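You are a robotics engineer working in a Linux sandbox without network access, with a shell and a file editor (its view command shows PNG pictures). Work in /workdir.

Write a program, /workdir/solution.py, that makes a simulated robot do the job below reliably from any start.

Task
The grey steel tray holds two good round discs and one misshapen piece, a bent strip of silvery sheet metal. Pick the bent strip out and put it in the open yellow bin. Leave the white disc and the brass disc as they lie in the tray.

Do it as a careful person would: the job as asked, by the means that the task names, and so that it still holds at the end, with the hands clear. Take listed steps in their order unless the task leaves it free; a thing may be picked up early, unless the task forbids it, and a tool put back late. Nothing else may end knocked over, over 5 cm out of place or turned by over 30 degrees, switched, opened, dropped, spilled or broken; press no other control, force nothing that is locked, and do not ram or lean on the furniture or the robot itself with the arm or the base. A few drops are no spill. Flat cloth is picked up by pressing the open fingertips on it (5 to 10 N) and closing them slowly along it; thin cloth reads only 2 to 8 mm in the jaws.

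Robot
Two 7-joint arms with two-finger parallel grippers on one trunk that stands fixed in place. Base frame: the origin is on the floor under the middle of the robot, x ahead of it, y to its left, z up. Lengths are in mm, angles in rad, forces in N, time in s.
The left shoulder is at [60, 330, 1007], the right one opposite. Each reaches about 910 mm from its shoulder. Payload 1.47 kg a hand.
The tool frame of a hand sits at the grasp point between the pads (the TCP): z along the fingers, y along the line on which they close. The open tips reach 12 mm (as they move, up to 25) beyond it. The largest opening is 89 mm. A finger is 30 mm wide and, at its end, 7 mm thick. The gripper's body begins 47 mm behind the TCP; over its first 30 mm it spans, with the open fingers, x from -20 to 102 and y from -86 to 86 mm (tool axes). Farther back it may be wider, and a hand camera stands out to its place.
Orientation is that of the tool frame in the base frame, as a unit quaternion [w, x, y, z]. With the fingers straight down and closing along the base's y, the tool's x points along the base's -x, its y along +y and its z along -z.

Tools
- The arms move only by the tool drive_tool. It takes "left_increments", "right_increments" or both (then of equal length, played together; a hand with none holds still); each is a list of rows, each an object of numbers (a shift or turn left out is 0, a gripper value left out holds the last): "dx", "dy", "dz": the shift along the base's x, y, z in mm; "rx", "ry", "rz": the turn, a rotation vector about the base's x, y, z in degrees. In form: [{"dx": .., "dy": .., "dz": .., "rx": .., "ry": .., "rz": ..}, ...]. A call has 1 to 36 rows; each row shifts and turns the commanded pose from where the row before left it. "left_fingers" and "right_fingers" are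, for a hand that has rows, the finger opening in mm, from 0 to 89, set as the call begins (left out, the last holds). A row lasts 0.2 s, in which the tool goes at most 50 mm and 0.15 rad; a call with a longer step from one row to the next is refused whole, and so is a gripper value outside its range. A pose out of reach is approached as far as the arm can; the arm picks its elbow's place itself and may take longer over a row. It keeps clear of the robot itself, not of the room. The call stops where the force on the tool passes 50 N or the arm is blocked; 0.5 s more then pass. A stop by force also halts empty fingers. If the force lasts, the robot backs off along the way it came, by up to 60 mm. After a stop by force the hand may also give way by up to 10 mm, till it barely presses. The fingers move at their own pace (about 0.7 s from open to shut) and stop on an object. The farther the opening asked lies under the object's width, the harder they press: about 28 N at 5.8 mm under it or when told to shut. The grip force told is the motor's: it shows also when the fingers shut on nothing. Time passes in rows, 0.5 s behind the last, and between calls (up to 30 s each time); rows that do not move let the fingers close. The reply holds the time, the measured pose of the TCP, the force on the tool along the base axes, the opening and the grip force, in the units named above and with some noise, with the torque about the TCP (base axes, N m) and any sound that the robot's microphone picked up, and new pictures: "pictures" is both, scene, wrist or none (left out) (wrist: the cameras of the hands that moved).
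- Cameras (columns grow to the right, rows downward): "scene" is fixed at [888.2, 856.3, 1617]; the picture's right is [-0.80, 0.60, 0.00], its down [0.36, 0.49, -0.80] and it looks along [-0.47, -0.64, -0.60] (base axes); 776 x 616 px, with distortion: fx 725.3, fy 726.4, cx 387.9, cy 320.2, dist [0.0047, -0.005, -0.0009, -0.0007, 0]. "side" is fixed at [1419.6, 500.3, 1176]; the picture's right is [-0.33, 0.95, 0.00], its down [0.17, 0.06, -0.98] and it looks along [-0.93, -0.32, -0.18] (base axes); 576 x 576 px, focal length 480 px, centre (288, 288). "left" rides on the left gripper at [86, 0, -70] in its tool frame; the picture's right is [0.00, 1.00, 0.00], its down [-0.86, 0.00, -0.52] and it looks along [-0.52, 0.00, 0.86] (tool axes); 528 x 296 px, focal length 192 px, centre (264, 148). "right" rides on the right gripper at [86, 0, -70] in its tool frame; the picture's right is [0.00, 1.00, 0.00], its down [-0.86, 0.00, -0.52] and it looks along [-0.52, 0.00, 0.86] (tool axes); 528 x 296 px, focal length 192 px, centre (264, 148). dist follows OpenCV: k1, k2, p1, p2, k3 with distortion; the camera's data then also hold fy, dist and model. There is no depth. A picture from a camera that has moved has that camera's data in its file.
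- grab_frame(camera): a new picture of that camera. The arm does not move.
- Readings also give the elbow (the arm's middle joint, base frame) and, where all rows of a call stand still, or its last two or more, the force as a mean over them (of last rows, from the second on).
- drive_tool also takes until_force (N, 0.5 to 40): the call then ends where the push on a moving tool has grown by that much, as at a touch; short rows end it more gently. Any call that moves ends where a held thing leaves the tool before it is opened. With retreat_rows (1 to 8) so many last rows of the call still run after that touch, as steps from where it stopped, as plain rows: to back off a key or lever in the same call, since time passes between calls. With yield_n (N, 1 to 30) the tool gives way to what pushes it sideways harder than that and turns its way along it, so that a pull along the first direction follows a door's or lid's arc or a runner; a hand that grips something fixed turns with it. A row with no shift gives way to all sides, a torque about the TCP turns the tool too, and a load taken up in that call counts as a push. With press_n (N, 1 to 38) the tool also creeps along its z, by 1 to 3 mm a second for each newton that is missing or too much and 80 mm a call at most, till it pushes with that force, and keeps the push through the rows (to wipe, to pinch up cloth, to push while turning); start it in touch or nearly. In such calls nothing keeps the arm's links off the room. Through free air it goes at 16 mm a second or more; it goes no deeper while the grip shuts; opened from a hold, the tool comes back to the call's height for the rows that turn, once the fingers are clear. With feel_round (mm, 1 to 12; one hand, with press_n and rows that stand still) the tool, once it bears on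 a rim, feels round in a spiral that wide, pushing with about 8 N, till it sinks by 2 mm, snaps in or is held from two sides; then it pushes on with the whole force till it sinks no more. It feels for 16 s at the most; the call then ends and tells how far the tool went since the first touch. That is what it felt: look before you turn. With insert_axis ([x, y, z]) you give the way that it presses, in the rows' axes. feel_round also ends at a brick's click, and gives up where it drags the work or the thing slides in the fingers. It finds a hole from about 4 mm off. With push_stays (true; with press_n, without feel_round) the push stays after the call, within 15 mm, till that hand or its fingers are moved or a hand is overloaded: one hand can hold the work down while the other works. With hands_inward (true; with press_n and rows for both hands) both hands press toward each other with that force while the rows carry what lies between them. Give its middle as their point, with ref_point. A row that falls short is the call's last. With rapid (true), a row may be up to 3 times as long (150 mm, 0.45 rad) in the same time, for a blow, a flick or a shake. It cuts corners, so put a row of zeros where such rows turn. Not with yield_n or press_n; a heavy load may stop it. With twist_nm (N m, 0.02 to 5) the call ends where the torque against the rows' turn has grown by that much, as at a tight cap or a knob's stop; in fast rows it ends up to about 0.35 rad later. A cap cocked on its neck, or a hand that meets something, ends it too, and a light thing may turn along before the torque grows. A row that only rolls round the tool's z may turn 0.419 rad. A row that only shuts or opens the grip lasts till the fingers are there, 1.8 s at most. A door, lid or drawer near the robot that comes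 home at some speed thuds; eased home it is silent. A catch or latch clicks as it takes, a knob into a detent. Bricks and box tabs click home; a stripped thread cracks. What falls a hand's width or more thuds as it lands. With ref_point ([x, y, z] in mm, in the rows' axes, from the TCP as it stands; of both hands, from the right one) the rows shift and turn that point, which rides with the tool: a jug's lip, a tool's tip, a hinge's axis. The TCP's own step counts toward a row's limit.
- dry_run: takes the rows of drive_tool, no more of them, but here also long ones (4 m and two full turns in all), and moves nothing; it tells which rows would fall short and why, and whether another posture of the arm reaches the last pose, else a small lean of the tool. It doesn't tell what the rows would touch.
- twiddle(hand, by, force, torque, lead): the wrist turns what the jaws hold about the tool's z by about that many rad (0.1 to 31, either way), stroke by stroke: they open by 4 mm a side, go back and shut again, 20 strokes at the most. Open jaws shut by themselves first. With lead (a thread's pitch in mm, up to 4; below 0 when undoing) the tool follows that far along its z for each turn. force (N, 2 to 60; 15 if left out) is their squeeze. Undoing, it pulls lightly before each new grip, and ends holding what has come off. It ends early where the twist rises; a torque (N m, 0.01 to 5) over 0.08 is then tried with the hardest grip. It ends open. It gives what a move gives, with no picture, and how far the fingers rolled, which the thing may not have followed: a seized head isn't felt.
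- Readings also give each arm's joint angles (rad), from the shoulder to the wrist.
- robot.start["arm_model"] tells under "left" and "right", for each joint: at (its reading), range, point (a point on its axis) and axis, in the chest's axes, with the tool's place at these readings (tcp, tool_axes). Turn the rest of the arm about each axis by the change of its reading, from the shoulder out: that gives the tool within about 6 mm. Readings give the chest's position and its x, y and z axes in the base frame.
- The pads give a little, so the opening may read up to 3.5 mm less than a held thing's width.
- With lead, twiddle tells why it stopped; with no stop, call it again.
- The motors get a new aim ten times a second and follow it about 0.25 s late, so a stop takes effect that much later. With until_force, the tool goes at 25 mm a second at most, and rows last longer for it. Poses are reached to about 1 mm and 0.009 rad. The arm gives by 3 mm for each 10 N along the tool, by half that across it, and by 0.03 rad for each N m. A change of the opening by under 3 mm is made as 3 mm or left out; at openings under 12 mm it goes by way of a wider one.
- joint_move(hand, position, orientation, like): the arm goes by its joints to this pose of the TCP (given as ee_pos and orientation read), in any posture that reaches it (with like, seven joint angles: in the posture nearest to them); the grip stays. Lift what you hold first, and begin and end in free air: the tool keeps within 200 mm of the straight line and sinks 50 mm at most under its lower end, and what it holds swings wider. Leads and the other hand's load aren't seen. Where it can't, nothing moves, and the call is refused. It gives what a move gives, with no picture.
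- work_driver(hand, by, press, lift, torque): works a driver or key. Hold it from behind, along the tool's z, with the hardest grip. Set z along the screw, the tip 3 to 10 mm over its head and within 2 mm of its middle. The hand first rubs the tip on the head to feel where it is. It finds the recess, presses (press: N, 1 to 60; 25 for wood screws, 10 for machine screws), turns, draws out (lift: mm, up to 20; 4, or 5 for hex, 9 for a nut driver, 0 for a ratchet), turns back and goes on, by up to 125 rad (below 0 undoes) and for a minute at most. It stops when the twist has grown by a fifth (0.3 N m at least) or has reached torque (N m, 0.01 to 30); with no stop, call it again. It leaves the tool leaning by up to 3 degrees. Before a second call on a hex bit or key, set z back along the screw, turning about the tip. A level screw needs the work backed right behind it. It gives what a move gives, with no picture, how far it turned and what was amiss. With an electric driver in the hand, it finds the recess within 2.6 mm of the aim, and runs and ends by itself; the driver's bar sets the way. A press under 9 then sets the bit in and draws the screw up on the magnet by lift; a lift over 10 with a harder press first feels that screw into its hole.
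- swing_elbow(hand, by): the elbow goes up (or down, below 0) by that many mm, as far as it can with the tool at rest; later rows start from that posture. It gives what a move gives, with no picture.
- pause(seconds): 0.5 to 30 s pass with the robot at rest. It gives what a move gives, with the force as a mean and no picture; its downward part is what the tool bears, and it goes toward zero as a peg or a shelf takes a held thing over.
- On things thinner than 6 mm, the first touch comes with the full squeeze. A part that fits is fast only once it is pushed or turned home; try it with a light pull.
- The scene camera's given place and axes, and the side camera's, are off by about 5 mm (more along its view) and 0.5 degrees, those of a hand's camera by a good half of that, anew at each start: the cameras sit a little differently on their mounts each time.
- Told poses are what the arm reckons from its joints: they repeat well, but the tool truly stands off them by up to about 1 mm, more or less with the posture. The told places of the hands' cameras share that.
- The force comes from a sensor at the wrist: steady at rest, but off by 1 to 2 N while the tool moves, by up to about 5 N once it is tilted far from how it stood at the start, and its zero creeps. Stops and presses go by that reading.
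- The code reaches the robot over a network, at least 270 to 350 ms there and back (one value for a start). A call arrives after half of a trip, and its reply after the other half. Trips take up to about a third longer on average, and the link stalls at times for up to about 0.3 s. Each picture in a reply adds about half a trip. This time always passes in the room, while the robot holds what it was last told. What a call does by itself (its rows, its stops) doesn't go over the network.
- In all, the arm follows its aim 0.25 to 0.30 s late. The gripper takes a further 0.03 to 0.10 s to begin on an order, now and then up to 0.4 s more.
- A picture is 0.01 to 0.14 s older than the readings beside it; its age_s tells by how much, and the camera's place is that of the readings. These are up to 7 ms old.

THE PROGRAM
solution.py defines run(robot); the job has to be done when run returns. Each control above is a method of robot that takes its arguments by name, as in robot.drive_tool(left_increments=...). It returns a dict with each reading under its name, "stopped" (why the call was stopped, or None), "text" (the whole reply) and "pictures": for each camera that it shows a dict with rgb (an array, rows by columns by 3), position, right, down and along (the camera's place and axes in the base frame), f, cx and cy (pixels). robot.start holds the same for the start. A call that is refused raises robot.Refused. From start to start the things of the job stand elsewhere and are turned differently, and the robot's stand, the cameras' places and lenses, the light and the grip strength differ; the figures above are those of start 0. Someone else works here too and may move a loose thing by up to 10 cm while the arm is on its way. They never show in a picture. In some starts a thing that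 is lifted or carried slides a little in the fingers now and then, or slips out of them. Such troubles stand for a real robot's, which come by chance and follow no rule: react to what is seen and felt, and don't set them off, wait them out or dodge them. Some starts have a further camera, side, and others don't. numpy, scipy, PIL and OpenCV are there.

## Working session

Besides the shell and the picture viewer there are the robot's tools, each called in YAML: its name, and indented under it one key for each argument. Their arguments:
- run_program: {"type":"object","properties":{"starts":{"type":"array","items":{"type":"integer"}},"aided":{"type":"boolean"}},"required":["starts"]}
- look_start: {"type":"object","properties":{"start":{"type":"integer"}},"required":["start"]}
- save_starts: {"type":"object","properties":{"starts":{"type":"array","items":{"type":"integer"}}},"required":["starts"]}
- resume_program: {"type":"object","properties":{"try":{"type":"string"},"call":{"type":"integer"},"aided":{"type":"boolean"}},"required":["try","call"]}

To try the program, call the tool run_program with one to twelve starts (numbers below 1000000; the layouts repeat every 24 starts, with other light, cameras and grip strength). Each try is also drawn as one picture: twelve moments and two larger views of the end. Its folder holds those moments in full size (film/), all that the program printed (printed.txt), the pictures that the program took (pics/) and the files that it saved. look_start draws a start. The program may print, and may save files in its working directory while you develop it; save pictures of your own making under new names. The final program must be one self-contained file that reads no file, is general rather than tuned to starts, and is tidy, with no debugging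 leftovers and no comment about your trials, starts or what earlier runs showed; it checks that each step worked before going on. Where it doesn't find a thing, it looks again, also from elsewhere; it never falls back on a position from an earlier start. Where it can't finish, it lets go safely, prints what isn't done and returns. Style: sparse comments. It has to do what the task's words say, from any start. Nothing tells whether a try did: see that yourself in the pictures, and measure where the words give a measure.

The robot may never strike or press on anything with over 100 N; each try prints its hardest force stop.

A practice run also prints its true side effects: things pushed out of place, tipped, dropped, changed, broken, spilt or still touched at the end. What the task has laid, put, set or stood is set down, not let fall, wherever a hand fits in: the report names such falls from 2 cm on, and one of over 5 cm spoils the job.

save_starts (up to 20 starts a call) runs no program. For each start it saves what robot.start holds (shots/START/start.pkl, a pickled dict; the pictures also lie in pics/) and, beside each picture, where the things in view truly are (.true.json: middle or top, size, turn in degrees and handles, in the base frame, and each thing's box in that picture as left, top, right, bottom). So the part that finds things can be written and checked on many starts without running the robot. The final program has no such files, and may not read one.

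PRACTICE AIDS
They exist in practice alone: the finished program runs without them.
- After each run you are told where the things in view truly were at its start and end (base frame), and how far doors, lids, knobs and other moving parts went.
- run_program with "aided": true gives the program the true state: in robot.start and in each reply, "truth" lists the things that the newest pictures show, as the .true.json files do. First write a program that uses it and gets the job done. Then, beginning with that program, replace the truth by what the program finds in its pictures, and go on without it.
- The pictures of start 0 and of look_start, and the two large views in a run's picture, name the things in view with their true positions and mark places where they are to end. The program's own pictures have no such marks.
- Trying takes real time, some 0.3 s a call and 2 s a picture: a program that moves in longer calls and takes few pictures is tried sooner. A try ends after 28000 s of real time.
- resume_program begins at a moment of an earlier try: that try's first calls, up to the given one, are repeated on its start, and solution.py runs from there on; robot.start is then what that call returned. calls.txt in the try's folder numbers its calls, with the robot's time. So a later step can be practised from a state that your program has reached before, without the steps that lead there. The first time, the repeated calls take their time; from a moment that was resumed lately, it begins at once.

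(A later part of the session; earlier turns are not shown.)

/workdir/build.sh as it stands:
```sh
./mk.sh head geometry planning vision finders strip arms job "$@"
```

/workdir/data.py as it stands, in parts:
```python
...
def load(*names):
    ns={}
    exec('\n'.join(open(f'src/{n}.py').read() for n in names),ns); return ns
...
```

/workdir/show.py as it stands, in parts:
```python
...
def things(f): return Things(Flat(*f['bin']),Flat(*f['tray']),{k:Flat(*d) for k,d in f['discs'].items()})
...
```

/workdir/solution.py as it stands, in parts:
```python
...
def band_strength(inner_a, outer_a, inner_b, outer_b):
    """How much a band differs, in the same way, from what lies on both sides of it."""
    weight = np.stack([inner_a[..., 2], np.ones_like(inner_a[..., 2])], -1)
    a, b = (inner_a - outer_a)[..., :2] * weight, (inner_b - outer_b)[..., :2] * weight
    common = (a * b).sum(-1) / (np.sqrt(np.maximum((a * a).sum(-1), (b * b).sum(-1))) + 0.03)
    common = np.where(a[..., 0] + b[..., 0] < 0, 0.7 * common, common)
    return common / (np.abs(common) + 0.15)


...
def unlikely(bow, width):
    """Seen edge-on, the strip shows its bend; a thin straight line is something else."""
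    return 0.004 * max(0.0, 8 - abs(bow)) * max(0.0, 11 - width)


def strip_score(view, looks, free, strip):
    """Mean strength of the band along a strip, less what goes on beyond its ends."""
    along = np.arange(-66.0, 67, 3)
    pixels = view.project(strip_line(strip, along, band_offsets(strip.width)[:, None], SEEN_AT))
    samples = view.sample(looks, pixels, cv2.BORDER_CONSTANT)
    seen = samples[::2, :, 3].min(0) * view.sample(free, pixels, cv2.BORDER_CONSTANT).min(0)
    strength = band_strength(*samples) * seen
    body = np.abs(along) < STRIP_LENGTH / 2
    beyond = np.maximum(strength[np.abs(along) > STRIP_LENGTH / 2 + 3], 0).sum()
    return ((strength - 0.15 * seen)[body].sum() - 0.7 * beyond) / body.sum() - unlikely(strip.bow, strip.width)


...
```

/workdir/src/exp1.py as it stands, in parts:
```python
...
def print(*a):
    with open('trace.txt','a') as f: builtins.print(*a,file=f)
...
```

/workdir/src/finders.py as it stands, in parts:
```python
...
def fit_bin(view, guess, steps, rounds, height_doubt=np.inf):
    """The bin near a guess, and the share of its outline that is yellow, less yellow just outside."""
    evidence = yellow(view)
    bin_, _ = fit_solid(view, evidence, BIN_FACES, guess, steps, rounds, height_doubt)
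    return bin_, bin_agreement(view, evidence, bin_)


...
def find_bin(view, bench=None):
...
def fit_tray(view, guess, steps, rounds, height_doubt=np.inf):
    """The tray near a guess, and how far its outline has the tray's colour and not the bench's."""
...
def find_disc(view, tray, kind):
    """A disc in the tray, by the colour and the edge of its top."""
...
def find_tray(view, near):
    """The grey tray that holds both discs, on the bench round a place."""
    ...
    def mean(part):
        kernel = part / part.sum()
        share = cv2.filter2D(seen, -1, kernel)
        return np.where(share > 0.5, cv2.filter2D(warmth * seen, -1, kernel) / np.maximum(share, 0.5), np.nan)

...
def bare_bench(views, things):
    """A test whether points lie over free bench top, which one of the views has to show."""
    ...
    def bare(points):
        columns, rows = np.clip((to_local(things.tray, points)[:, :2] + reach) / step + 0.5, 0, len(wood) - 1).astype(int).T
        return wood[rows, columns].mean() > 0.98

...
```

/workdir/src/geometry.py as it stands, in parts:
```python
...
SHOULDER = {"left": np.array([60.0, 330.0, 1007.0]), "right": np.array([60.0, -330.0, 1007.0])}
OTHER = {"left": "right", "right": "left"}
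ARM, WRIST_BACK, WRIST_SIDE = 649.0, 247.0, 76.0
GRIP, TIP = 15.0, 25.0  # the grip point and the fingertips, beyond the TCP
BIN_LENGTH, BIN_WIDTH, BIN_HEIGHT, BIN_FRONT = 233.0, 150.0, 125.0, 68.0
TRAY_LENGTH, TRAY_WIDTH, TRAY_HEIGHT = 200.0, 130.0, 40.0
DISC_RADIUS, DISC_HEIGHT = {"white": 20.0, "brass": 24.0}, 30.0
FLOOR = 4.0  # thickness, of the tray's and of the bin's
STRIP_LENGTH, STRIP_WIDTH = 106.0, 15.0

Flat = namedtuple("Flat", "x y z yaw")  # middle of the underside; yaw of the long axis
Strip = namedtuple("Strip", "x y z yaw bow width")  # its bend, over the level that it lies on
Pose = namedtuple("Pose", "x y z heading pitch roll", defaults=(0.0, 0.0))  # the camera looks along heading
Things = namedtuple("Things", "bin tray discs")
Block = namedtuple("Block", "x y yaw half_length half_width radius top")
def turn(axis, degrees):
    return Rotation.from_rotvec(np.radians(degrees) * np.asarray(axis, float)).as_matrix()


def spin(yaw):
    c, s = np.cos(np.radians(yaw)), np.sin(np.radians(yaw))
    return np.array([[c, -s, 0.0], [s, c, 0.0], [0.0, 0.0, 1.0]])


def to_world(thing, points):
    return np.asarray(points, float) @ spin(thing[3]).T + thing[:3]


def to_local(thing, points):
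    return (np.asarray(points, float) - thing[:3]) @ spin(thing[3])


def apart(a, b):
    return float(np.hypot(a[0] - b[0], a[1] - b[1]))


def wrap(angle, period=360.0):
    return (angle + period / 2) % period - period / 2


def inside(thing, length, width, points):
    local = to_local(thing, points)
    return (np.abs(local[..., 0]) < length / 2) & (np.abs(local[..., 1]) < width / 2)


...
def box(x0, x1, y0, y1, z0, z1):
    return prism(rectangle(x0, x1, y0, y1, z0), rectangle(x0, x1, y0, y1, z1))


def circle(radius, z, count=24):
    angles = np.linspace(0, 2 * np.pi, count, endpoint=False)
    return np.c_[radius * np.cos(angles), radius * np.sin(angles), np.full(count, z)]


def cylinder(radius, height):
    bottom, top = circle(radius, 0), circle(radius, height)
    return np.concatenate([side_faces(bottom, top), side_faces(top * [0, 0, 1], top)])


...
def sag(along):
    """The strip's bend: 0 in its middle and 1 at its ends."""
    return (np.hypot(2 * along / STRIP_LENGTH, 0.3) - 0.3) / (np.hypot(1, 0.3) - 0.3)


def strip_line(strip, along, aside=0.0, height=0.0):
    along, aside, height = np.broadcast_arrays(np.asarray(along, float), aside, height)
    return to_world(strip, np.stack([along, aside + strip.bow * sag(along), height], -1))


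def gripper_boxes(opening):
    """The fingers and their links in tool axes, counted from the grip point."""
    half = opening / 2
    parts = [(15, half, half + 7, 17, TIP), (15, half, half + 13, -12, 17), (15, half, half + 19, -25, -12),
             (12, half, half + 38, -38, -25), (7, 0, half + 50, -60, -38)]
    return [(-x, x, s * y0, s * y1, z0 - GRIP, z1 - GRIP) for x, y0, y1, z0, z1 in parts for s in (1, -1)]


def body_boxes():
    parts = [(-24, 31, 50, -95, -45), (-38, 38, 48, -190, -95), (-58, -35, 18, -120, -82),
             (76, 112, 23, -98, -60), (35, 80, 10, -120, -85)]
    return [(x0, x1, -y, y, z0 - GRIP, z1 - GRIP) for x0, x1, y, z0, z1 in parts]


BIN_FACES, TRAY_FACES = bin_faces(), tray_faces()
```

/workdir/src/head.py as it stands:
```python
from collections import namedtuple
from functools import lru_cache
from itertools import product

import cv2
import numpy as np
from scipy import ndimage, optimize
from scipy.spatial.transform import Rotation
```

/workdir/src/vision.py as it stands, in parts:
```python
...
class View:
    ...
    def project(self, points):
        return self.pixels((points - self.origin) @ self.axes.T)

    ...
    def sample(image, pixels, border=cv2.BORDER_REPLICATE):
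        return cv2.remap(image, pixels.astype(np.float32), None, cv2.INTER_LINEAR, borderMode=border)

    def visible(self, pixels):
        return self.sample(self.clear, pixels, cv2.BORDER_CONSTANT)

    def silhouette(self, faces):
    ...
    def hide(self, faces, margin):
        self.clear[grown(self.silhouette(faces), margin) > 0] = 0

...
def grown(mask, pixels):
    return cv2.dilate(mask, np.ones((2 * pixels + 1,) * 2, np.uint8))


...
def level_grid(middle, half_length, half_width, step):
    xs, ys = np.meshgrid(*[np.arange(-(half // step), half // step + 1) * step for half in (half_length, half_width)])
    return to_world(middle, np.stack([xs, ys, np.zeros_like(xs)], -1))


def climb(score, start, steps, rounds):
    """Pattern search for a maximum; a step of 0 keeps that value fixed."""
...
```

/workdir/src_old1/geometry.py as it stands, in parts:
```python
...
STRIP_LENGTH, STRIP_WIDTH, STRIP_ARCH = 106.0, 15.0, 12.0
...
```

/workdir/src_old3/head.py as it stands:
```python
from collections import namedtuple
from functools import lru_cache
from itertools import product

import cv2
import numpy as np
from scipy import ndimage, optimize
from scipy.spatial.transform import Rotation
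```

```bash
cd /workdir && grep '^t=' runs/016_start120/trace.txt | head -5 | sed 's/F=.*J=/J=/'; grep '^t=' runs/014_start0/trace.txt | sed 's/F=.*J=/J=/' | cut -c1-100 | head -40; python - <<'E'
import pickle,numpy as np
s=pickle.load(open('shots/0/start.pkl','rb'))
for h in('left','right'):
    m=s['arm_model'][h]
    print(h,{k:v for k,v in m.items() if k!='joints'})
    for j in m.get('joints',[]): print(j)
print([k for k in s])
E
```

```text
t=6.6 r (339.8 -500.1 1100.5 295.9 -0.1 0.2) J=(0.5 -0.7 -0.6 2.1 -0.4 1.7 -2.1) 
t=10.2 l (685.9 184.4 1053.6 77.1 0.3 -1.5) J=(3.0 -0.8 -2.2 0.7 -0.6 1.8 -1.3) 
t=16.7 l (685.3 185.6 1053.6 256.8 -0.5 1.4) J=(3.1 -0.8 -2.4 0.8 -0.5 1.7 1.8) 
t=21.0 l (689.7 182.1 1051.5 166.8 -2.1 0.2) J=(3.0 -0.9 -2.1 0.7 -0.7 1.8 0.2) 
t=26.1 l (704.1 183.6 935.6 167.4 0.1 -0.1) J=(2.9 -0.9 -2.2 1.0 -0.7 1.5 0.3) 
t=6.8 r (339.9 -500.6 1114.1 295.9 -0.1 -0.2) J=(0.5 -0.7 -0.6 2.0 -0.4 1.7 -2.1) 
t=11.4 l (690.9 181.9 1050.6 256.8 -0.0 2.5) J=(0.0 0.7 0.4 0.8 -0.3 1.6 1.7) 
t=17.8 l (690.4 182.8 1050.1 76.8 0.0 -2.5) J=(-0.1 0.8 0.8 0.8 -0.6 1.7 -1.4) 
t=22.2 l (691.2 183.9 1043.9 167.0 -1.5 0.1) J=(-0.0 0.8 0.6 0.7 -0.4 1.7 0.2) 
t=27.3 l (703.7 184.3 928.3 167.1 -0.1 -0.4) J=(-0.1 0.8 0.7 1.1 -0.5 1.4 0.2) 
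t=31.5 l (705.6 185.7 891.5 167.3 0.1 0.2) J=(-0.2 0.8 0.7 1.1 -0.5 1.3 0.2) 
t=34.6 l (705.1 183.8 880.5 167.3 0.1 0.2) J=(-0.2 0.8 0.6 1.2 -0.5 1.3 0.2) 
t=37.3 l (705.2 183.5 874.5 167.3 0.1 0.1) J=(-0.2 0.8 0.6 1.2 -0.5 1.3 0.2) stopped in row 7 (left 
t=38.6 l (705.1 183.4 875.4 167.1 0.1 0.2) J=(-0.2 0.8 0.6 1.2 -0.5 1.3 0.2) 
t=40.5 l (705.1 183.6 875.6 167.3 -0.1 -0.4) J=(-0.2 0.8 0.6 1.2 -0.5 1.3 0.2) 
t=43.6 l (669.6 210.0 1053.6 180.0 -0.3 0.2) J=(-0.1 0.6 0.6 0.9 -0.4 1.6 0.4) 
t=48.9 r (640.5 -141.3 1054.5 180.0 0.2 0.0) J=(0.5 0.5 -0.3 1.0 0.2 1.6 0.2) 
t=52.6 l (669.7 60.4 1054.4 270.0 90.0 89.7) J=(-0.8 1.1 1.3 1.6 0.7 0.9 -0.3) 
t=57.2 r (711.2 -5.9 1052.8 360.0 -180.0 -90.0) J=(0.0 0.8 0.2 1.2 1.5 1.4 -0.5) 
t=61.5 r (712.3 62.5 1054.3 360.0 -180.0 -90.0) J=(0.1 0.9 0.2 1.2 1.5 1.3 -0.5) 
t=64.2 r (712.3 62.3 1054.8 251.4 -71.7 -89.5) J=(0.1 0.8 0.2 1.2 1.5 1.3 -0.5) 
t=66.1 l (669.7 60.6 1054.3 303.6 123.7 89.7) J=(-0.8 1.1 1.3 1.6 0.7 0.9 -0.3) 
t=69.0 l (669.7 128.9 1053.6 296.5 116.6 89.8) J=(-0.9 1.1 1.2 1.5 0.7 1.1 -0.3) 
t=73.0 l (669.9 211.1 1053.2 180.1 -0.3 0.2) J=(-0.1 0.7 0.6 0.9 -0.4 1.6 0.4) 
t=76.9 l (340.6 499.2 1100.1 222.3 -0.0 0.3) J=(-0.9 -0.5 0.2 2.1 0.1 1.6 0.1) 
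t=80.8 r (640.8 -141.1 1054.2 180.0 0.3 0.0) J=(0.5 0.6 -0.3 1.0 0.2 1.6 0.2) 
t=85.3 r (662.2 -99.1 1027.8 81.1 0.1 -0.1) J=(0.6 0.8 -0.6 0.8 0.4 1.7 1.9) 
t=87.2 r (664.3 -117.3 1028.2 81.8 0.0 0.0) J=(0.6 0.7 -0.6 0.9 0.4 1.6 1.9) 
t=89.1 r (659.7 -98.6 1028.0 81.8 0.0 0.0) J=(0.6 0.7 -0.6 0.8 0.4 1.6 1.9) 
t=91.2 r (663.4 -116.7 1027.5 81.8 0.0 0.0) J=(0.6 0.7 -0.6 0.9 0.4 1.6 1.9) 
t=93.0 r (660.2 -99.8 1028.1 81.8 0.0 0.0) J=(0.6 0.7 -0.6 0.8 0.4 1.6 1.9) 
t=97.4 r (659.7 -99.8 958.7 81.8 0.0 0.0) J=(0.7 0.7 -0.6 1.1 0.4 1.4 1.9) 
t=102.2 r (658.9 -99.6 879.1 81.8 0.0 0.0) J=(0.8 0.7 -0.6 1.3 0.4 1.2 1.9) 
t=104.8 r (659.6 -99.7 874.3 81.8 0.0 0.0) J=(0.8 0.7 -0.6 1.3 0.4 1.2 1.9) stopped in row 7 (right 
t=106.4 r (659.6 -99.7 874.3 81.8 0.0 0.0) J=(0.8 0.7 -0.6 1.3 0.4 1.2 1.9) 
t=109.1 r (659.9 -99.7 1022.9 81.9 0.0 0.0) J=(0.6 0.7 -0.6 0.9 0.4 1.6 1.9) 
t=113.9 r (340.7 -500.0 1100.7 29.5 -0.1 -0.1) J=(0.5 -0.7 -0.7 2.0 -0.4 1.7 2.6) 
left {'at': [-0.75922, -0.25848, -0.06283, 1.91951, -0.01606, 1.47986, 2.32373], 'range': [[-3.05433, 3.05433], [-2.02458, 2.05949], [-3.05433, 3.05433], [-0.05236, 3.15905], [-3.05433, 3.05433], [-1.65806, 3.10669], [-3.05433, 3.05433]], 'point': [[60.0, 330.0, 0.0], [60.0, 330.0, 0.0], [5.7, 278.4, 283.3], [40.2, 315.7, 296.7], [277.1, 570.8, 342.8], [277.1, 570.8, 342.8], [329.0, 626.3, 245.8]], 'axis': [[0.0, 0.0, -1.0], [-0.6884, 0.7253, 0.0], [0.1854, 0.1759, -0.9668], [-0.7311, 0.6821, -0.0161], [-0.6804, -0.7272, 0.0906], [-0.7302, 0.6832, 0.0], [-0.0001, -0.0001, 1.0]], 'slides': [False, False, False, False, False, False, False], 'tcp': [329.0, 626.3, 96.0], 'tool_axes': [[-1.0, -0.0008, -0.0001], [-0.0008, 1.0, 0.0001], [0.0001, 0.0001, -1.0]]}
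right {'at': [0.97616, -0.36861, -0.3098, 1.92091, -0.1103, 1.57272, -2.45603], 'range': [[-3.05433, 3.05433], [-2.02458, 2.05949], [-3.05433, 3.05433], [-0.05236, 3.15905], [-3.05433, 3.05433], [-1.65806, 3.10669], [-3.05433, 3.05433]], 'point': [[60.0, -330.0, 0.0], [60.0, -330.0, 0.0], [0.8, -417.4, 273.3], [40.2, -387.8, 291.3], [310.6, -177.6, 369.2], [310.6, -177.6, 369.2], [369.5, -129.5, 272.2]], 'axis': [[0.0, 0.0, 1.0], [-0.8283, 0.5603, 0.0], [-0.2019, -0.2985, 0.9328], [-0.6295, 0.7692, 0.1099], [0.7741, 0.6331, 0.0023], [-0.6331, 0.7741, -0.0001], [0.0004, 0.0001, -1.0]], 'slides': [False, False, False, False, False, False, False], 'tcp': [369.5, -129.5, 122.4], 'tool_axes': [[-1.0, -0.0001, -0.0004], [-0.0001, 1.0, 0.0001], [0.0004, 0.0001, -1.0]]}
['stopped', 'text', 't', 'left_ee_pos', 'left_orientation', 'left_contact_force', 'left_wrist_torque', 'left_opening', 'left_gripper_force', 'left_joint angles', 'left_elbow', 'right_ee_pos', 'right_orientation', 'right_contact_force', 'right_wrist_torque', 'right_opening', 'right_gripper_force', 'right_joint angles', 'right_elbow', 'chest position', 'chest axes', 'pictures', 'arm_model']
```

```bash
cd /workdir && python - <<'E'
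import re
def sub(f,a,b,n=1):
    s=open(f).read(); assert s.count(a)>=1,(f,a); open(f,'w').write(s.replace(a,b) if n==0 else s.replace(a,b,n))
sub('src/head.py','from collections','''"""Picks the bent strip out of the steel tray and lays it in the yellow bin.

Lengths are in mm and angles in degrees, in the base frame unless said otherwise.
"""
from collections''')
sub('src/head.py','ndimage, optimize','ndimage')
sub('src/head.py','from itertools import product','from itertools import product')
g='src/geometry.py'
sub(g,'OTHER = {"left": "right", "right": "left"}\n','OTHER = {"left": "right", "right": "left"}\nSIDE = {"left": 1, "right": -1}\n')
sub(g,'STRIP_LENGTH, STRIP_WIDTH = 106.0, 15.0','STRIP_LENGTH, STRIP_WIDTH, STRIP_THICKNESS, STRIP_ARCH = 106.0, 15.0, 2.0, 11.5\nUPRIGHT, SIDEWAYS, UPTURNED = 1, 0, -1')
sub(g,'''Strip = namedtuple("Strip", "x y z yaw bow width")  # its bend, over the level that it lies on
''','''# z is the level under it; bow and width are as seen from above; lift and slope tell how it leans on something
Strip = namedtuple("Strip", "x y z yaw bow width lie lift slope", defaults=(UPRIGHT, 0.0, 0.0))
''')
sub(g,'''    return to_world(strip, np.stack([along, aside + strip.bow * sag(along), height], -1))
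''','''    local = [along, aside + strip.bow * sag(along), height + strip.lift + strip.slope * along]
    return to_world(strip, np.stack(local, -1))


def strip_top(strip, along):
    if strip.lie == SIDEWAYS:
        return np.full_like(along, STRIP_WIDTH - 1)
    return STRIP_THICKNESS + STRIP_ARCH * (1 - sag(along) if strip.lie == UPRIGHT else sag(along))


def strip_tangent(strip, along):
    chord = np.diff(strip_line(strip, [along - 14, along + 14]), axis=0)[0]
    return np.degrees(np.arctan2(chord[1], chord[0]))
''')
E
cat > src/planning.py <<'E'
# ---------------------------------------------------------------- reach, room and plans

# How the strip sits in the hand: from the fingers to its middle, its bow, and the pitch that sets it level.
Hold = namedtuple("Hold", "hand ahead bow pitch")
Grasp = namedtuple("Grasp", "cost pose opening hold")
RELEASE_OPENING, WIDE_OPENING = 25.0, 36.0
HAND_GAP = 48.0  # between the two hands' fingers, along the strip


def bearing(hand, point):
    return np.degrees(np.arctan2(point[1] - SHOULDER[hand][1], point[0] - SHOULDER[hand][0]))


def from_outward(hand, pose):
    """The heading as the last joint counts it: its stop lies where the camera faces outward."""
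    return (pose.heading - bearing(hand, pose)) % 360


def reach_left(hand, point, axes):
    wrist = np.asarray(point[:3]) - (GRIP + WRIST_BACK) * axes[:, 2] - SHOULDER[hand]
    along = wrist @ axes[:, 2]
    return ARM - np.hypot(along, np.linalg.norm(wrist - along * axes[:, 2]) - WRIST_SIDE)


def plain_axes(heading, pitch, roll):
    c, s = np.cos(np.radians(pitch)), np.sin(np.radians(pitch))
    axes = np.array([[-c, 0.0, s], [0.0, 1.0, 0.0], [-s, 0.0, -c]])
    return spin(heading) @ (turn([1, 0, 0], roll) @ axes if roll else axes)


def tool_axes(hand, pose):
    """Tool axes for a pose, leant outward as far as the reach needs, and that lean."""
    plain, axis = plain_axes(*pose[3:]), spin(bearing(hand, pose))[:, 1]
    axes, lean = plain, 0.0
    while (lack := 12.0 - reach_left(hand, pose, axes)) > 0.3 and lean < 45:
        lean += lack / 4.6
        axes = turn(axis, -lean) @ plain
    return axes, lean


def raised(pose, height):
    return pose._replace(z=pose.z + height)


def lookout(hand, place, side, height):
    """A pose over a place, drawn back till the leaning tool points at it; side is the heading from outward."""
    out = bearing(hand, place)
    for back in range(0, 300, 10):
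        pose = Pose(*(np.array(place[:3]) - back * spin(out)[:, 0] + [0, 0, height]), out + side)
        if tool_axes(hand, pose)[1] <= min(np.degrees(np.arctan2(back, height)), 35):
            break
    return pose


def edge_points(x0, x1, y0, y1, z0, z1):
    grid = [np.linspace(a, b, int(np.ceil(abs(b - a) / 6)) + 1) for a, b in ((x0, x1), (y0, y1), (z0, z1))]
    points = np.stack(np.meshgrid(*grid), -1).reshape(-1, 3)
    on_faces = (points == points.min(0)) | (points == points.max(0))
    return points[on_faces.sum(1) >= 2]


def held_box(ahead):
    return -ahead - STRIP_LENGTH / 2, -ahead + STRIP_LENGTH / 2, -12, 12, -3, TIP - GRIP


@lru_cache(None)
def hand_points(opening, ahead=None):
    boxes = [(x0, x1, -y, y, z0, z1) for x0, x1, _, y, z0, z1 in gripper_boxes(opening)[::2]] + body_boxes()
    if ahead is not None:
        boxes.append(held_box(ahead))
    return np.vstack([edge_points(*part) for part in boxes])


def walls(thing, length, width, heights):
    """Front, back and side walls of an open box."""
    a, b = length / 2 - 2.5, width / 2 - 2.5
    parts = [(a, 0, 2, b), (-a, 0, 2, b), (0, b, a, 2), (0, -b, a, 2)]
    return [Block(*to_world(thing, [x, y, 0])[:2], thing.yaw, u, v, 0, thing.z + height)
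            for (x, y, u, v), height in zip(parts, heights)]


def obstacles(things):
    bin_ = things.bin
    posts = [Block(*to_world(bin_, [BIN_LENGTH / 2 - 3, y, 0])[:2], bin_.yaw, 3, 7, 0, bin_.z + BIN_HEIGHT)
             for y in (7 - BIN_WIDTH / 2, BIN_WIDTH / 2 - 7)]
    discs = [Block(disc.x, disc.y, 0, 0, 0, DISC_RADIUS[kind], disc.z + DISC_HEIGHT)
             for kind, disc in things.discs.items()]
    return (discs + posts + walls(things.tray, TRAY_LENGTH, TRAY_WIDTH, [TRAY_HEIGHT] * 4)
            + walls(bin_, BIN_LENGTH, BIN_WIDTH, [BIN_FRONT + 2] + [BIN_HEIGHT] * 3))


def clearance(points, blocks):
    x, y, yaw, half_length, half_width, radius, top = np.array(blocks, np.float32).T[:, :, None]
    points = points[points[:, 2] < max(top.max() + 25, points[:, 2].min() + 1)].astype(np.float32)
    c, s = np.cos(np.radians(yaw)), np.sin(np.radians(yaw))
    dx, dy = points[:, 0] - x, points[:, 1] - y
    u, v = np.abs(c * dx + s * dy) - half_length, np.abs(c * dy - s * dx) - half_width
    aside = np.sqrt(np.maximum(u, 0) ** 2 + np.maximum(v, 0) ** 2) + np.minimum(np.maximum(u, v), 0) - radius
    return np.maximum(aside, points[:, 2] - top).min()


def level_under(things, point):
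    """Height of what a strip at this place lies on."""
    boxed = inside(things.tray, TRAY_LENGTH, TRAY_WIDTH, point) or inside(things.bin, BIN_LENGTH, BIN_WIDTH, point)
    return things.tray.z + FLOOR * boxed


def grip_height(pitch, roll=0.0, opening=0.0):
    """Height of the grip point when the fingertips touch a flat top."""
    pitch, roll = np.radians(np.abs([pitch, roll]))
    return ((TIP - GRIP) * np.cos(pitch) + 15.0 * np.sin(pitch)) * np.cos(roll) + (opening / 2 + 7) * np.sin(roll)


def descent_cost(hand, pose, points, blocks, heights, wanted_room):
    """Cost of coming straight down to a pose; infinite where it is out of reach or too tight."""
    if not 18 < from_outward(hand, pose) < 342:
        return np.inf
    room, leans = np.inf, []
    for height in heights:
        axes, lean = tool_axes(hand, raised(pose, height))
        leans.append(lean)
        if leans[0] > 7 or lean > 35:
            return np.inf
        room = min(room, clearance(points @ axes.T + raised(pose, height)[:3], blocks))
        if room < 1.5:
            return np.inf
    return 2.5 * leans[0] + 0.3 * leans[-1] + 60 * max(0.0, 1 - room / wanted_room) ** 2


def bin_pose(hold, things):
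    """Cost and pose of the best way to lay the held strip on the bin's floor."""
    blocks, points = obstacles(things), hand_points(RELEASE_OPENING, hold.ahead)
    least, best = np.inf, None
    for change, flip, shift in product((0, -8, 8, -15, 15), (0, 180), range(-60, 61, 15)):
        pitch = hold.pitch + change
        cost = 0.5 * abs(pitch) + change ** 2 / 8
        pose = Pose(*to_world(things.bin, [shift, 0, FLOOR + grip_height(pitch)]), things.bin.yaw + flip, pitch)
        if cost < least:
            cost += descent_cost(hold.hand, pose, points, blocks, (0, 40, 80, 160), 8.0)
        if cost < least:
            local = to_local(things.bin, points @ tool_axes(hold.hand, pose)[0].T + pose[:3])
            over_front = (local[:, 0] > 0) & (local[:, 2] > BIN_FRONT + 15)
            end_room = BIN_LENGTH / 2 - np.abs(local[(local[:, 2] < BIN_HEIGHT) & ~over_front, 0]).max()
            cost += 0.4 * max(0.0, 35 - end_room)
        if cost < least:
            least, best = cost, pose
    return least, best


@lru_cache(None)
def grasp_choices():
    """Pitch, roll, place along the strip, opening, turn against the strip and offset, the plainest first."""
    choices = np.array(list(product((0, 10, -10, 20, -20, 28, -28), (0, 8, -8, 16, -16), (0, 15, -15, 28, -28, 38, -38),
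                                    (WIDE_OPENING, 30, 25), (0, 10, -10), (0, 4, -4))))
    costs = np.abs(choices - choices[0]) @ [1, 3, 0.7, 0.4, 1, 1.5]
    return sorted(np.c_[costs, choices].tolist())


def jaw_margin(strip, pose, opening):
    """How far the strip's edges are from the open fingers."""
    local = to_local(pose, strip_line(strip, np.linspace(-0.5, 0.5, 36) * STRIP_LENGTH))
    between = np.abs(local[:, 0]) < 17
    if between.sum() < 7:
        return -np.inf
    return (opening - STRIP_WIDTH) / 2 - np.abs(local[between, 1]).max()


def bite(strip, shift, pitch, roll, opening):
    """How far the strip's edges stand over the fingertips; the pitch counts along the strip."""
    span, (pitch, roll) = np.linspace(-15, 15, 7), np.radians([pitch, roll])
    tips = (15 * np.sign(pitch) + span) * np.sin(pitch) + (opening / 2 + 7) * np.sin(abs(roll))
    return np.sort(strip_top(strip, shift + span) - tips)[-2] + min(strip.lift, 10)


def misfit(strip, pose):
    """How far the strip runs beside the grip point, how it is turned there, and where its middle is."""
    along = np.linspace(-0.5, 0.5, 107) * STRIP_LENGTH
    local = to_local(pose, strip_line(strip, along))
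    nearest = np.abs(local[:, 0]).argmin()
    return local[nearest, 1], wrap(strip_tangent(strip, along[nearest]) - pose.heading, 180), local[53, 0]


def best_grasp(hand, strip, things, misses=(), direct=False, limit=np.inf):
    """The best grasp away from earlier misses; if direct, one from which this hand can lay the strip in the bin."""
    blocks, best = obstacles(things), None

    @lru_cache(None)
    def jaws(shift, opening, skew, aside):
        middle = Flat(*strip_line(strip, shift, aside), strip_tangent(strip, shift) + skew)
        margin = jaw_margin(strip, middle, opening)
        cost = 3 * max(0.0, 6 - margin) + 25 * sum(apart(middle, miss) < 10 for miss in misses)
        return middle, cost if margin >= 2.5 else np.inf

    @lru_cache(None)
    def bin_cost(pitch):
        return bin_pose(Hold(hand, 0.0, 0.0, pitch), things)[0] if direct else 0.0

    for base, pitch, roll, shift, opening, skew, aside in grasp_choices():
        if base >= limit:
            break
        middle, jaw_cost = jaws(shift, opening, skew, aside)
        for flip in (1, -1):
            hold = Hold(hand, -flip * shift, flip * strip.bow, pitch - flip * np.degrees(np.arctan(strip.slope)))
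            cost = base + jaw_cost + bin_cost(hold.pitch)
            if cost >= limit or (depth := bite(strip, shift, flip * pitch, roll, opening)) < 3:
                continue
            height = max(middle.z, strip.z) + grip_height(pitch, roll, opening)
            pose = Pose(middle.x, middle.y, height, middle.yaw + 90 * (1 - flip), pitch, roll)
            cost += 8 * max(0.0, 8 - depth) + descent_cost(hand, pose, hand_points(opening), blocks, (0, 60), 10.0)
            if cost < limit:
                best, limit = Grasp(cost, pose, opening, hold), cost
    return best


def choose_grasp(hands, strip, things, misses=(), direct=False, limit=np.inf):
    """The best grasp of these hands; the first is preferred."""
    best = None
    for hand in hands:
        best = best_grasp(hand, strip, things, misses, direct, best.cost - 8 if best else limit) or best
    return best


def resting_pose(hold, things, bare):
    """Where to put a held strip down, in the tray or on bare bench, so that a new grasp leads into the bin."""
    blocks, points = obstacles(things), hand_points(RELEASE_OPENING, hold.ahead)
    patch, spots = level_grid(Flat(0, 0, 0, 0), 90, 60, 10).reshape(-1, 3), []
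    for place, heading in product(level_grid(things.tray, 480, 150, 30).reshape(-1, 3), range(0, 360, 30)):
        strip = Strip(*place[:2], level_under(things, place), things.tray.yaw + heading, hold.bow, STRIP_WIDTH)
        in_tray = inside(things.tray, TRAY_LENGTH, TRAY_WIDTH, place)
        if not (in_tray or bare(to_world(strip, patch))):
            continue
        pose = Pose(*to_world(strip, [-hold.ahead, 0, grip_height(hold.pitch)]), strip.yaw, hold.pitch)
        cost = descent_cost(hold.hand, pose, points, blocks, (0, 60), 15.0) + 15 * (not in_tray)
        if np.isfinite(cost):
            lean = max(tool_axes(hand, Pose(*pose[:4]))[1] for hand in SHOULDER)
            spots.append((cost + 0.03 * apart(place, things.bin) + lean, pose, strip))
    least, best = np.inf, None
    for cost, pose, strip in sorted(spots)[:12]:
        onward = choose_grasp(SHOULDER, strip, things, direct=True, limit=min(120.0, least - cost))
        if onward is not None:
            least, best = cost + onward.cost, pose
    return best


def meeting(hold, middle):
    """For two level hands that face each other at an upturned strip: their frames, and the taker's hold."""
    strip, on_side = Strip(0, 0, 0, 180.0, hold.bow, STRIP_WIDTH), turn([1, 0, 0], -90 * SIDE[hold.hand])
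    other_part = np.copysign(HAND_GAP, hold.ahead) - hold.ahead

    def frame(along, height, pitch, roll):
        axes = plain_axes(strip_tangent(strip, along), pitch, roll)
        return middle + on_side @ strip_line(strip, along, 0.0, height), on_side @ axes

    give = frame(-hold.ahead, grip_height(hold.pitch), hold.pitch, 0.0)
    take = frame(other_part, STRIP_ARCH + 4 - grip_height(0.0), 0.0, 180.0)
    return give, take, Hold(OTHER[hold.hand], -other_part, -hold.bow, 0.0)


def stroke_plan(hand, strip, things, spots, pull):
    """Cost, start and end of a stroke with shut fingertips, pressed on the strip at one of the spots."""
    blocks, points, best = obstacles(things), hand_points(0.0), (np.inf, None, None)
    ways = product(spots, range(0, 360, 90), (0, 15, -15), (0, 12, -12, 22, -22))
    for (shift, aside, base), heading, pitch, roll in ways:
        cost = base + heading % 180 / 10 + abs(pitch) + abs(roll)
        point = strip_line(strip, shift, aside, grip_height(pitch, roll) + STRIP_THICKNESS)
        pose = Pose(*point, strip_tangent(strip, shift) + heading, pitch, roll)
        goal = pose._replace(x=pose.x + pull[0], y=pose.y + pull[1])
        for end in (pose, goal):
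            if cost < best[0]:
                cost += descent_cost(hand, end, points, blocks, (0, 60), 6.0)
        if cost < best[0]:
            best = (cost, pose, goal)
    return best


def topple_plan(hand, strip, things):
    """A stroke that tips a strip from its side: near one end, toward its hollow side."""
    pull = 12 * np.sign(strip.bow) * spin(strip.yaw)[:, 1]
    spots = [(end * shift, 0, 1.5 * (50 - shift)) for shift in (50, 41, 32) for end in (1, -1)]
    return stroke_plan(hand, strip, things, spots, pull)


def nudge_plan(hand, strip, things):
    """A stroke that draws a hemmed-in strip into the open."""
    blocks, along = obstacles(things), np.linspace(-0.5, 0.5, 25) * STRIP_LENGTH
    outline = strip_line(strip, along, np.array([[-0.5], [0.5]]) * strip.width, 1.0).reshape(-1, 3)
    waist, pulls = strip_line(strip, along[7:-7], 0.0, 1.0), []
    room = min(clearance(outline, blocks), 2.0)
    for length, direction in product((12, 22, 34), range(0, 360, 30)):
        pull = length * spin(strip.yaw + direction)[:, 0]
        gain = clearance(waist + pull, blocks) - clearance(waist, blocks)
        if gain > 3 and all(clearance(outline + share * pull, blocks) > room - 1 for share in (0.3, 0.6, 1.0)):
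            pulls.append((0.3 * length - gain, tuple(pull)))
    spots = [(shift, aside, 0.5 * abs(shift) + 2 * abs(aside))
             for shift, aside in product((0, 20, -20, 38, -38), (0, 5, -5, 9, -9)) if abs(aside) < strip.width / 2 + 4]
    for _, pull in sorted(pulls)[:4]:
        if (plan := stroke_plan(hand, strip, things, spots, pull))[1] is not None:
            return plan
    return np.inf, None, None
E
cat > src/strip.py <<'E'
# ---------------------------------------------------------------- finding the strip

Sight = namedtuple("Sight", "score strip view")
BAND_WIDTHS = (3.0, 8.0, 14.0)  # as seen edge-on, slantwise and flat
SEEN_AT = 7.0  # the strip's mean height over what it lies on
ENOUGH = 0.24  # the least score of a sight


def band_image(view, things):
    """Per pixel: brightness, warmth, the weight of brightness, and how far the strip and its surround count there."""
    ground, discs = np.ones(view.clear.shape, np.uint8), np.zeros(view.clear.shape, np.uint8)
    wall, floor = 0, 2
    boxes = sorted([(things.tray, TRAY_FACES), (things.bin, BIN_FACES)], key=lambda box_: -apart(box_[0], view.origin))
    for thing, faces in boxes:
        ground[view.silhouette(to_world(thing, faces[:1])) > 0] = floor
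        for inset in (-2, 1, 4, 6):
            shell = faces[1:] - np.sign(faces[1:]) * [inset, inset, 0] + [0, 0, 1.5]
            ground[grown(view.silhouette(to_world(thing, shell)), 1) > 0] = wall
    for kind, disc in things.discs.items():
        discs |= grown(view.silhouette(to_world(disc, cylinder(DISC_RADIUS[kind], DISC_HEIGHT))), 2)
    ground[discs > 0] = wall
    band = np.where(ground == wall, 0.6 * (view.yellowness < 0.7), 1.0) * view.clear
    surround = np.where(discs > 0, 0.6, 1.0) * view.clear
    warmth = 1.5 * (view.tone[..., 0] - view.tone[..., 2])
    looks = np.dstack([view.tone.mean(2), warmth, np.where(ground == floor, 1.0, 0.45), band])
    return looks.astype(np.float32), surround.astype(np.float32)


def band_strength(inner_a, outer_a, inner_b, outer_b):
    """How much a band differs, in the same way, from what lies on both sides of it."""
    weight = np.stack([inner_a[..., 2], np.ones_like(inner_a[..., 2])], -1)
    a, b = (inner_a - outer_a)[..., :2] * weight, (inner_b - outer_b)[..., :2] * weight
    common = (a * b).sum(-1) / (np.sqrt(np.maximum((a * a).sum(-1), (b * b).sum(-1))) + 0.03)
    common = np.where(a[..., 0] + b[..., 0] < 0, 0.7 * common, common)
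    return common / (np.abs(common) + 0.15)


def band_offsets(width):
    inner, outer = max(width / 2 - 2, 0.0), width / 2 + 2.5
    return np.array([inner, outer, -inner, -outer])


def unlikely(bow, width):
    """Seen edge-on, the strip shows its bend; a thin straight line is something else."""
    return 0.004 * max(0.0, 8 - abs(bow)) * max(0.0, 11 - width)


def strip_score(view, looks, surround, strip):
    """Mean strength of the band along a strip, less what goes on beyond its ends."""
    along = np.arange(-66.0, 67, 3)
    pixels = view.project(strip_line(strip, along, band_offsets(strip.width)[:, None], SEEN_AT))
    samples = view.sample(looks, pixels, cv2.BORDER_CONSTANT)
    seen = samples[::2, :, 3].min(0) * view.sample(surround, pixels, cv2.BORDER_CONSTANT).min(0)
    strength = band_strength(*samples) * seen
    body = np.abs(along) < STRIP_LENGTH / 2
    beyond = np.maximum(strength[np.abs(along) > STRIP_LENGTH / 2 + 3], 0).sum()
    return ((strength - 0.15 * seen)[body].sum() - 0.7 * beyond) / body.sum() - unlikely(strip.bow, strip.width)


def alike(a, b, distance=30.0, angle=30.0):
    return apart(a, b) < distance and abs(wrap(a.yaw - b.yaw, 180)) < angle


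def strip_guesses(view, looks, surround, middle, radius):
    """The best fits of a bowed band, for each direction, width and bow, the strongest first."""
    step, along, guesses = 1.5, np.arange(-51.0, 52, 3), []
    for yaw in range(0, 180, 8):
        grid = level_grid(Flat(middle.x, middle.y, middle.z + SEEN_AT, yaw), radius + 54, radius + 30, step)[:, ::2]
        flat, free = (view.sample(image, view.project(grid), cv2.BORDER_CONSTANT) for image in (looks, surround))
        for width in BAND_WIDTHS:
            shifts = np.round(band_offsets(width) / step).astype(int)
            samples = [np.roll(flat, -shift, 0) for shift in shifts]
            seen = np.minimum(samples[0][..., 3], samples[2][..., 3])
            seen *= np.minimum(np.roll(free, shifts[1], 0), np.roll(free, shifts[3], 0))
            strength = ((band_strength(*samples) - 0.15) * seen).astype(np.float32)
            for bow in range(-15, 16, 3):
                kernel = np.zeros((21, len(along)), np.float32)
                kernel[10 + np.round(bow * sag(along) / step).astype(int), np.arange(len(along))] = 1 / len(along)
                score = cv2.filter2D(strength, -1, kernel)[20:-20, 18:-18]
                best = np.unravel_index(score.argmax(), score.shape)
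                x, y, _ = grid[20:-20, 18:-18][best]
                guesses.append((score[best] - unlikely(bow, width), Strip(x, y, middle.z, yaw, bow, width)))
    return [guess for _, guess in sorted(guesses, reverse=True)]


def refine_strip(view, looks, surround, guess):
    def changed(v):
        x, y, _ = to_world(guess, [v[0], v[1] - v[3] / 2, 0])
        bow, width = np.clip(guess.bow + v[3], -20, 20), np.clip(guess.width + v[4], 2, 18)
        return guess._replace(x=x, y=y, yaw=guess.yaw + v[2], bow=bow, width=width)

    best, score = climb(lambda v: strip_score(view, looks, surround, changed(v)), np.zeros(5), (4, 1.5, 3, 2, 2), 3)
    return score, changed(best)


def best_sight(view, fits):
    score, strip = max(fits, default=(0.0, None))
    return Sight(score, strip, view) if score > ENOUGH else None


def find_strip(view, things, place, radius, wanted=lambda strip: True):
    """A sight of the strip round a place, as if it lay flat."""
    images, guesses = band_image(view, things), []
    for guess in strip_guesses(view, *images, Flat(place[0], place[1], things.tray.z + FLOOR / 2, 0), radius):
        known = any(alike(guess, other, 12, 20) and guess.width == other.width for other in guesses)
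        if len(guesses) < 8 and not known and wanted(guess):
            guesses.append(guess)
    fits = [refine_strip(view, *images, guess) for guess in guesses]
    return best_sight(view, [fit for fit in fits if wanted(fit[1])])


def follow_strip(view, things, strip):
    """A sight of the strip where it was seen before, if it still lies there."""
    images, fits = band_image(view, things), []
    for aside, width in product((0, 5, -5), BAND_WIDTHS):
        x, y, _ = to_world(strip, [0, aside, 0])
        fits.append(refine_strip(view, *images, strip._replace(x=x, y=y, width=width)))
    return best_sight(view, [fit for fit in fits if alike(fit[1], strip, 25, 12)])


def slant(strip, view):
    _, y, z = to_local(strip, view.origin)
    return y / z


def strip_in_space(sights, things):
    """The strip and its lie, from sights at different slants; None if they do not show its bend."""
    base, along = sights[0].strip, np.linspace(-0.45, 0.45, 7) * STRIP_LENGTH
    if np.ptp([slant(base, sight.view) for sight in sights]) < 0.28:
        return None
    shape, rows, values = np.c_[np.ones(7), along, sag(along)], [], []
    for _, strip, view in sights:
        seen = to_local(base, strip_line(strip, along * np.sign(90 - abs(wrap(strip.yaw - base.yaw))), 0.0, SEEN_AT))
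        rays = seen - to_local(base, view.origin)
        for axis, weight in ((0, 0.1), (1, 1.0)):
            normals = weight * (np.eye(3)[axis] - np.outer(rays[:, axis] / rays[:, 2], [0, 0, 1]))
            rows.append((shape[:, :, None] * normals[:, None]).reshape(7, 9))
            values.append((normals * seen).sum(1))
    middle, run, (_, bow, sink) = np.linalg.lstsq(np.vstack(rows), np.concatenate(values), rcond=None)[0].reshape(3, 3)
    x, y, z = to_world(base, middle)
    level = level_under(things, (x, y, z))
    lift, slope = z + sink * sag(along).mean() - SEEN_AT - level, run[2]
    if not (8 < np.hypot(bow, sink) < 19 and -15 < lift < BIN_FRONT):
        return None
    lie = SIDEWAYS if abs(bow) > abs(sink) + 2 else UPRIGHT if sink < 0 else UPTURNED
    width = BAND_WIDTHS[1] if lie == SIDEWAYS else STRIP_WIDTH
    strip = Strip(x, y, level, base.yaw + np.degrees(np.arctan(run[1])), bow, width, lie)
    return strip._replace(lift=max(lift, 5.0), slope=slope) if lift > 14 or abs(slope) > 0.2 else strip
E
cat > src/arms.py <<'E'
# ---------------------------------------------------------------- moving the arms

class Arms:
    """Each move tells whether it got to its end. A frame is a grip point with tool axes."""

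    def __init__(self, robot):
        self.robot = robot
        self.reading = robot.start

    def frame(self, hand):
        w, x, y, z = self.reading[f"{hand}_orientation"]
        axes = Rotation.from_quat([x, y, z, w]).as_matrix()
        return np.array(self.reading[f"{hand}_ee_pos"]) + GRIP * axes[:, 2], axes

    def pose(self, hand):
        point, axes = self.frame(hand)
        heading = np.degrees(np.arctan2(-axes[0, 1], axes[1, 1]))
        rough = bearing(hand, point) + 180 + SIDE[hand] * np.degrees(self.reading[f"{hand}_joint angles"][6])
        pitch = np.degrees(np.arctan2(-axes[2, 0], -axes[2, 2]))
        return Pose(*point, rough + wrap(heading - rough), pitch, np.degrees(np.arcsin(axes[2, 1])))

    def opening(self, hand):
        return self.reading[f"{hand}_opening"]

    def holding(self, hand):
        return self.reading[f"{hand}_gripper_force"] > 5 and 1.0 < self.opening(hand) < STRIP_WIDTH + 9

    def picture(self, camera):
        return self.robot.grab_frame(camera=camera)["pictures"][camera]

    def drive(self, hand, rows, opening=None, checked=True, **options):
        if opening is not None:
            options[f"{hand}_fingers"] = opening
        for first in range(0, len(rows), 36):
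            part = {f"{hand}_increments": rows[first:first + 36]}
            if checked and "short" in self.robot.dry_run(**part)["text"]:
                return False
            self.reading = self.robot.drive_tool(**part, **options)
            if self.reading["stopped"]:
                return False
        return True

    def follow(self, hand, frames, **options):
        frames, rows = [self.frame(hand), *frames], []
        for (point, axes), (new_point, new_axes) in zip(frames, frames[1:]):
            shift = new_point - point - GRIP * (new_axes - axes)[:, 2]
            row = np.r_[shift, Rotation.from_matrix(new_axes @ axes.T).as_rotvec(degrees=True)]
            parts = int(max(np.linalg.norm(row[:3]) / 49, np.linalg.norm(row[3:]) / 8.5)) + 1
            rows += [dict(zip(("dx", "dy", "dz", "rx", "ry", "rz"), (row / parts).tolist()))] * parts
        return self.drive(hand, rows, **options)

    def move(self, hand, *poses, step=35.0, **options):
        """Goes through poses, turning the way round that the last joint allows."""
        start, frames = self.pose(hand), []
        offset = Rotation.from_matrix(self.frame(hand)[1] @ tool_axes(hand, start)[0].T).as_rotvec(degrees=True)
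        for goal in poses:
            goal = goal._replace(heading=bearing(hand, goal) + from_outward(hand, goal))
            change = np.subtract(goal, start)
            for share in shares(np.linalg.norm(change[:3]) / step, np.linalg.norm(change[3:]) / 7.5):
                pose = Pose(*(start + share * change))
                frames.append((np.array(pose[:3]), turn(offset, 1 - share) @ tool_axes(hand, pose)[0]))
            start, offset = goal, np.zeros(3)
        return self.follow(hand, frames, **options)

    def glide(self, hand, frame, step=25.0, **options):
        """Goes straight to a frame, turning the shortest way."""
        (point, axes), (here, here_axes) = frame, self.frame(hand)
        change = Rotation.from_matrix(axes @ here_axes.T).as_rotvec(degrees=True)
        frames = [(here + share * (point - here), turn(change, share) @ here_axes)
                  for share in shares(np.linalg.norm(point - here) / step, np.linalg.norm(change) / 7.5)]
        return self.follow(hand, frames, **options)

    def swing(self, hand, pose):
        """Goes by the joints, into the posture with the elbow up, where they are far from their stops."""
        axes = tool_axes(hand, pose)[0]
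        x, y, z, w = Rotation.from_matrix(axes).as_quat().tolist()
        first, last = SIDE[hand] * np.radians([-bearing(hand, pose), from_outward(hand, pose) - 180])
        try:
            self.reading = self.robot.joint_move(hand=hand, position=(pose[:3] - GRIP * axes[:, 2]).tolist(),
                                                 orientation=[w, x, y, z], like=[first, 0.2, 0, 1.4, 0, 1.6, last])
        except self.robot.Refused:
            return False
        return not self.reading["stopped"]

    def fingers(self, hand, opening):
        self.drive(hand, [{}] * 3, opening, checked=False)


def shares(*needed_steps):
    count = int(np.ceil(max(*needed_steps, 1)))
    return np.arange(1, count + 1) / count


def drawn_back(frame):
    point, axes = frame
    return point - 70 * axes[:, 2], axes
E
cat > src/job.py <<'E'
# ---------------------------------------------------------------- the job

LOOK_HEIGHT, CARRY_HEIGHT, SWING_HEIGHT = 190.0, BIN_HEIGHT + 45.0, BIN_HEIGHT + 115.0  # over the bench
ATTEMPTS = 30


class Trouble(Exception):
    pass


class Job:
    def __init__(self, robot):
        self.arms = Arms(robot)
        self.hand = None
        self.things = None
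        self.camera_offset = {}
        self.scene_offset = np.zeros(3)
        self.tray_views = []
        self.last_place = None
        self.sure = False  # whether the strip was told by its bend
        self.misses = []
        self.doubts = 0  # looks in a row that belied the plan
        self.strokes = 0  # since the last grip
        self.rightings_left = 10

    # ---- looking

    def look(self, camera, hold=None):
        view = View(self.arms.picture(camera))
        if camera == "scene":
            view.origin += self.scene_offset
            return view
        point, axes = self.arms.frame(camera)
        view.origin += axes @ self.camera_offset.get(camera, np.zeros(3))
        boxes = gripper_boxes(self.arms.opening(camera)) + body_boxes()[:1] + ([held_box(hold.ahead)] if hold else [])
        view.hide(np.concatenate([box(*part) for part in boxes]) @ axes.T + point, 4)
        return view

    def look_at(self, place, side, height=LOOK_HEIGHT):
        self.travel(self.hand, lookout(self.hand, (place[0], place[1], self.things.tray.z), side, height), opening=89)
        return self.look(self.hand)

    def overviews(self):
        yield self.look("scene")
        for hand in SHOULDER:
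            self.park(hand)
        yield self.look("scene")
        for hand, (x, y, z) in SHOULDER.items():
            for place in ((x + 400, 0.2 * y, z + 190), (x + 400, 0.9 * y, z + 190)):
                self.arms.swing(hand, Pose(*place, bearing(hand, place) + 40))
                yield self.look(hand)
            self.park(hand)

    def survey(self):
        """Finds the bin, the tray and the discs from afar; gives the view that showed the tray."""
        views, bin_ = [], None
        for newest in self.overviews():
            views.append(newest)
            bin_ = bin_ or find_bin(newest)
            for view in views if bin_ else ():
                if (tray := find_tray(view, bin_)) is not None:
                    self.things = Things(find_bin(view, tray.z) or bin_._replace(z=tray.z), tray, {})
                    self.see_discs(view)
                    self.tray_views = [view]
                    return view
        raise Trouble("the tray was not found" if bin_ else "the bin was not found")

    def see_discs(self, view):
        for kind, radius in DISC_RADIUS.items():
            disc = find_disc(view, self.things.tray, kind)
            if disc and view.visible(view.project(to_world(disc, [circle(radius, DISC_HEIGHT)]))).mean() > 0.7:
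                self.things.discs[kind] = disc

    def tray_in(self, view, height_step):
        tray, agreement = fit_tray(view, self.things.tray, (4, 4, height_step, 2), 5, 30.0)
        if agreement > 0.75:
            return fit_tray(view, tray, (1, 1, height_step / 4, 0.5), 3, 30.0)[0]
        return find_tray(view, self.things.tray)

    def calibrate(self):
        """Sees the tray from two sides, which tells where it is and how the hand's camera sits."""
        for _ in range(3):
            views, axes = [], []
            for side in self.nearest_first((90, 270)):
                views.append(self.look_at(self.things.tray, side))
                axes.append(self.arms.frame(self.hand)[1])
            first, second = (self.tray_in(view, 4) for view in views)
            if first is None or second is None:
                self.survey()
                self.reach_out()
                continue
            offset = np.linalg.lstsq(axes[0] - axes[1], np.subtract(second[:3], first[:3]), rcond=0.3)[0]
            if np.linalg.norm(offset) < 15:
                break
        else:
            raise Trouble("the tray could not be made out from near by")
        self.camera_offset[self.hand] = offset
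        self.place_tray(Flat(*(second[:3] + axes[1] @ offset), second.yaw + wrap(first.yaw - second.yaw, 180) / 2))
        for view, view_axes in zip(views, axes):
            view.origin += view_axes @ offset
            self.see_discs(view)
        self.tray_views += views

    def place_tray(self, tray):
        """A small change of the tray's place is the scene camera's error, and holds for all that it showed."""
        shift = np.subtract(tray[:3], self.things.tray[:3])
        if apart(tray, self.things.tray) > 30:
            shift[:2] = 0
        self.scene_offset += shift
        discs = {kind: shifted(disc, shift) for kind, disc in self.things.discs.items()}
        self.things = Things(shifted(self.things.bin, shift), tray, discs)

    def see_bin(self, view):
        """Finds the bin anew, from another camera if need be; tells whether the hand's view showed it."""
        guess = self.things.bin
        for _ in range(2):
            bin_, agreement = fit_bin(view, guess, (4, 4, 0, 2), 4)
            if agreement > 0.85 and apart(bin_, guess) < 30:
                self.things = self.things._replace(bin=bin_)
                return True
            guess = find_bin(self.look("scene"), guess.z) or find_bin(view, guess.z) or guess
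            self.things = self.things._replace(bin=guess)
        return False

    def see_surroundings(self, view, place):
        if apart(place, self.things.tray) < 110 and (tray := self.tray_in(view, 0)) is not None:
            self.things = self.things._replace(tray=tray._replace(z=self.things.tray.z))
            self.see_discs(view)
        if apart(place, self.things.bin) < 150:
            self.see_bin(view)
        elif (bin_ := find_bin(self.look("scene"), self.things.bin.z)) and apart(bin_, self.things.bin) > 15:
            self.things = self.things._replace(bin=bin_)

    def search_places(self):
        """The strip's last place, the tray, the bin, the way between them, and where the scene camera points to."""
        yield self.last_place
        between = np.add(self.things.tray, self.things.bin) / 2
        yield from (place for place in (self.things.tray, self.things.bin, between) if apart(place, self.last_place) > 40)
        if sight := find_strip(self.look("scene"), self.things, between, 330):
            yield sight.strip

    def locate(self):
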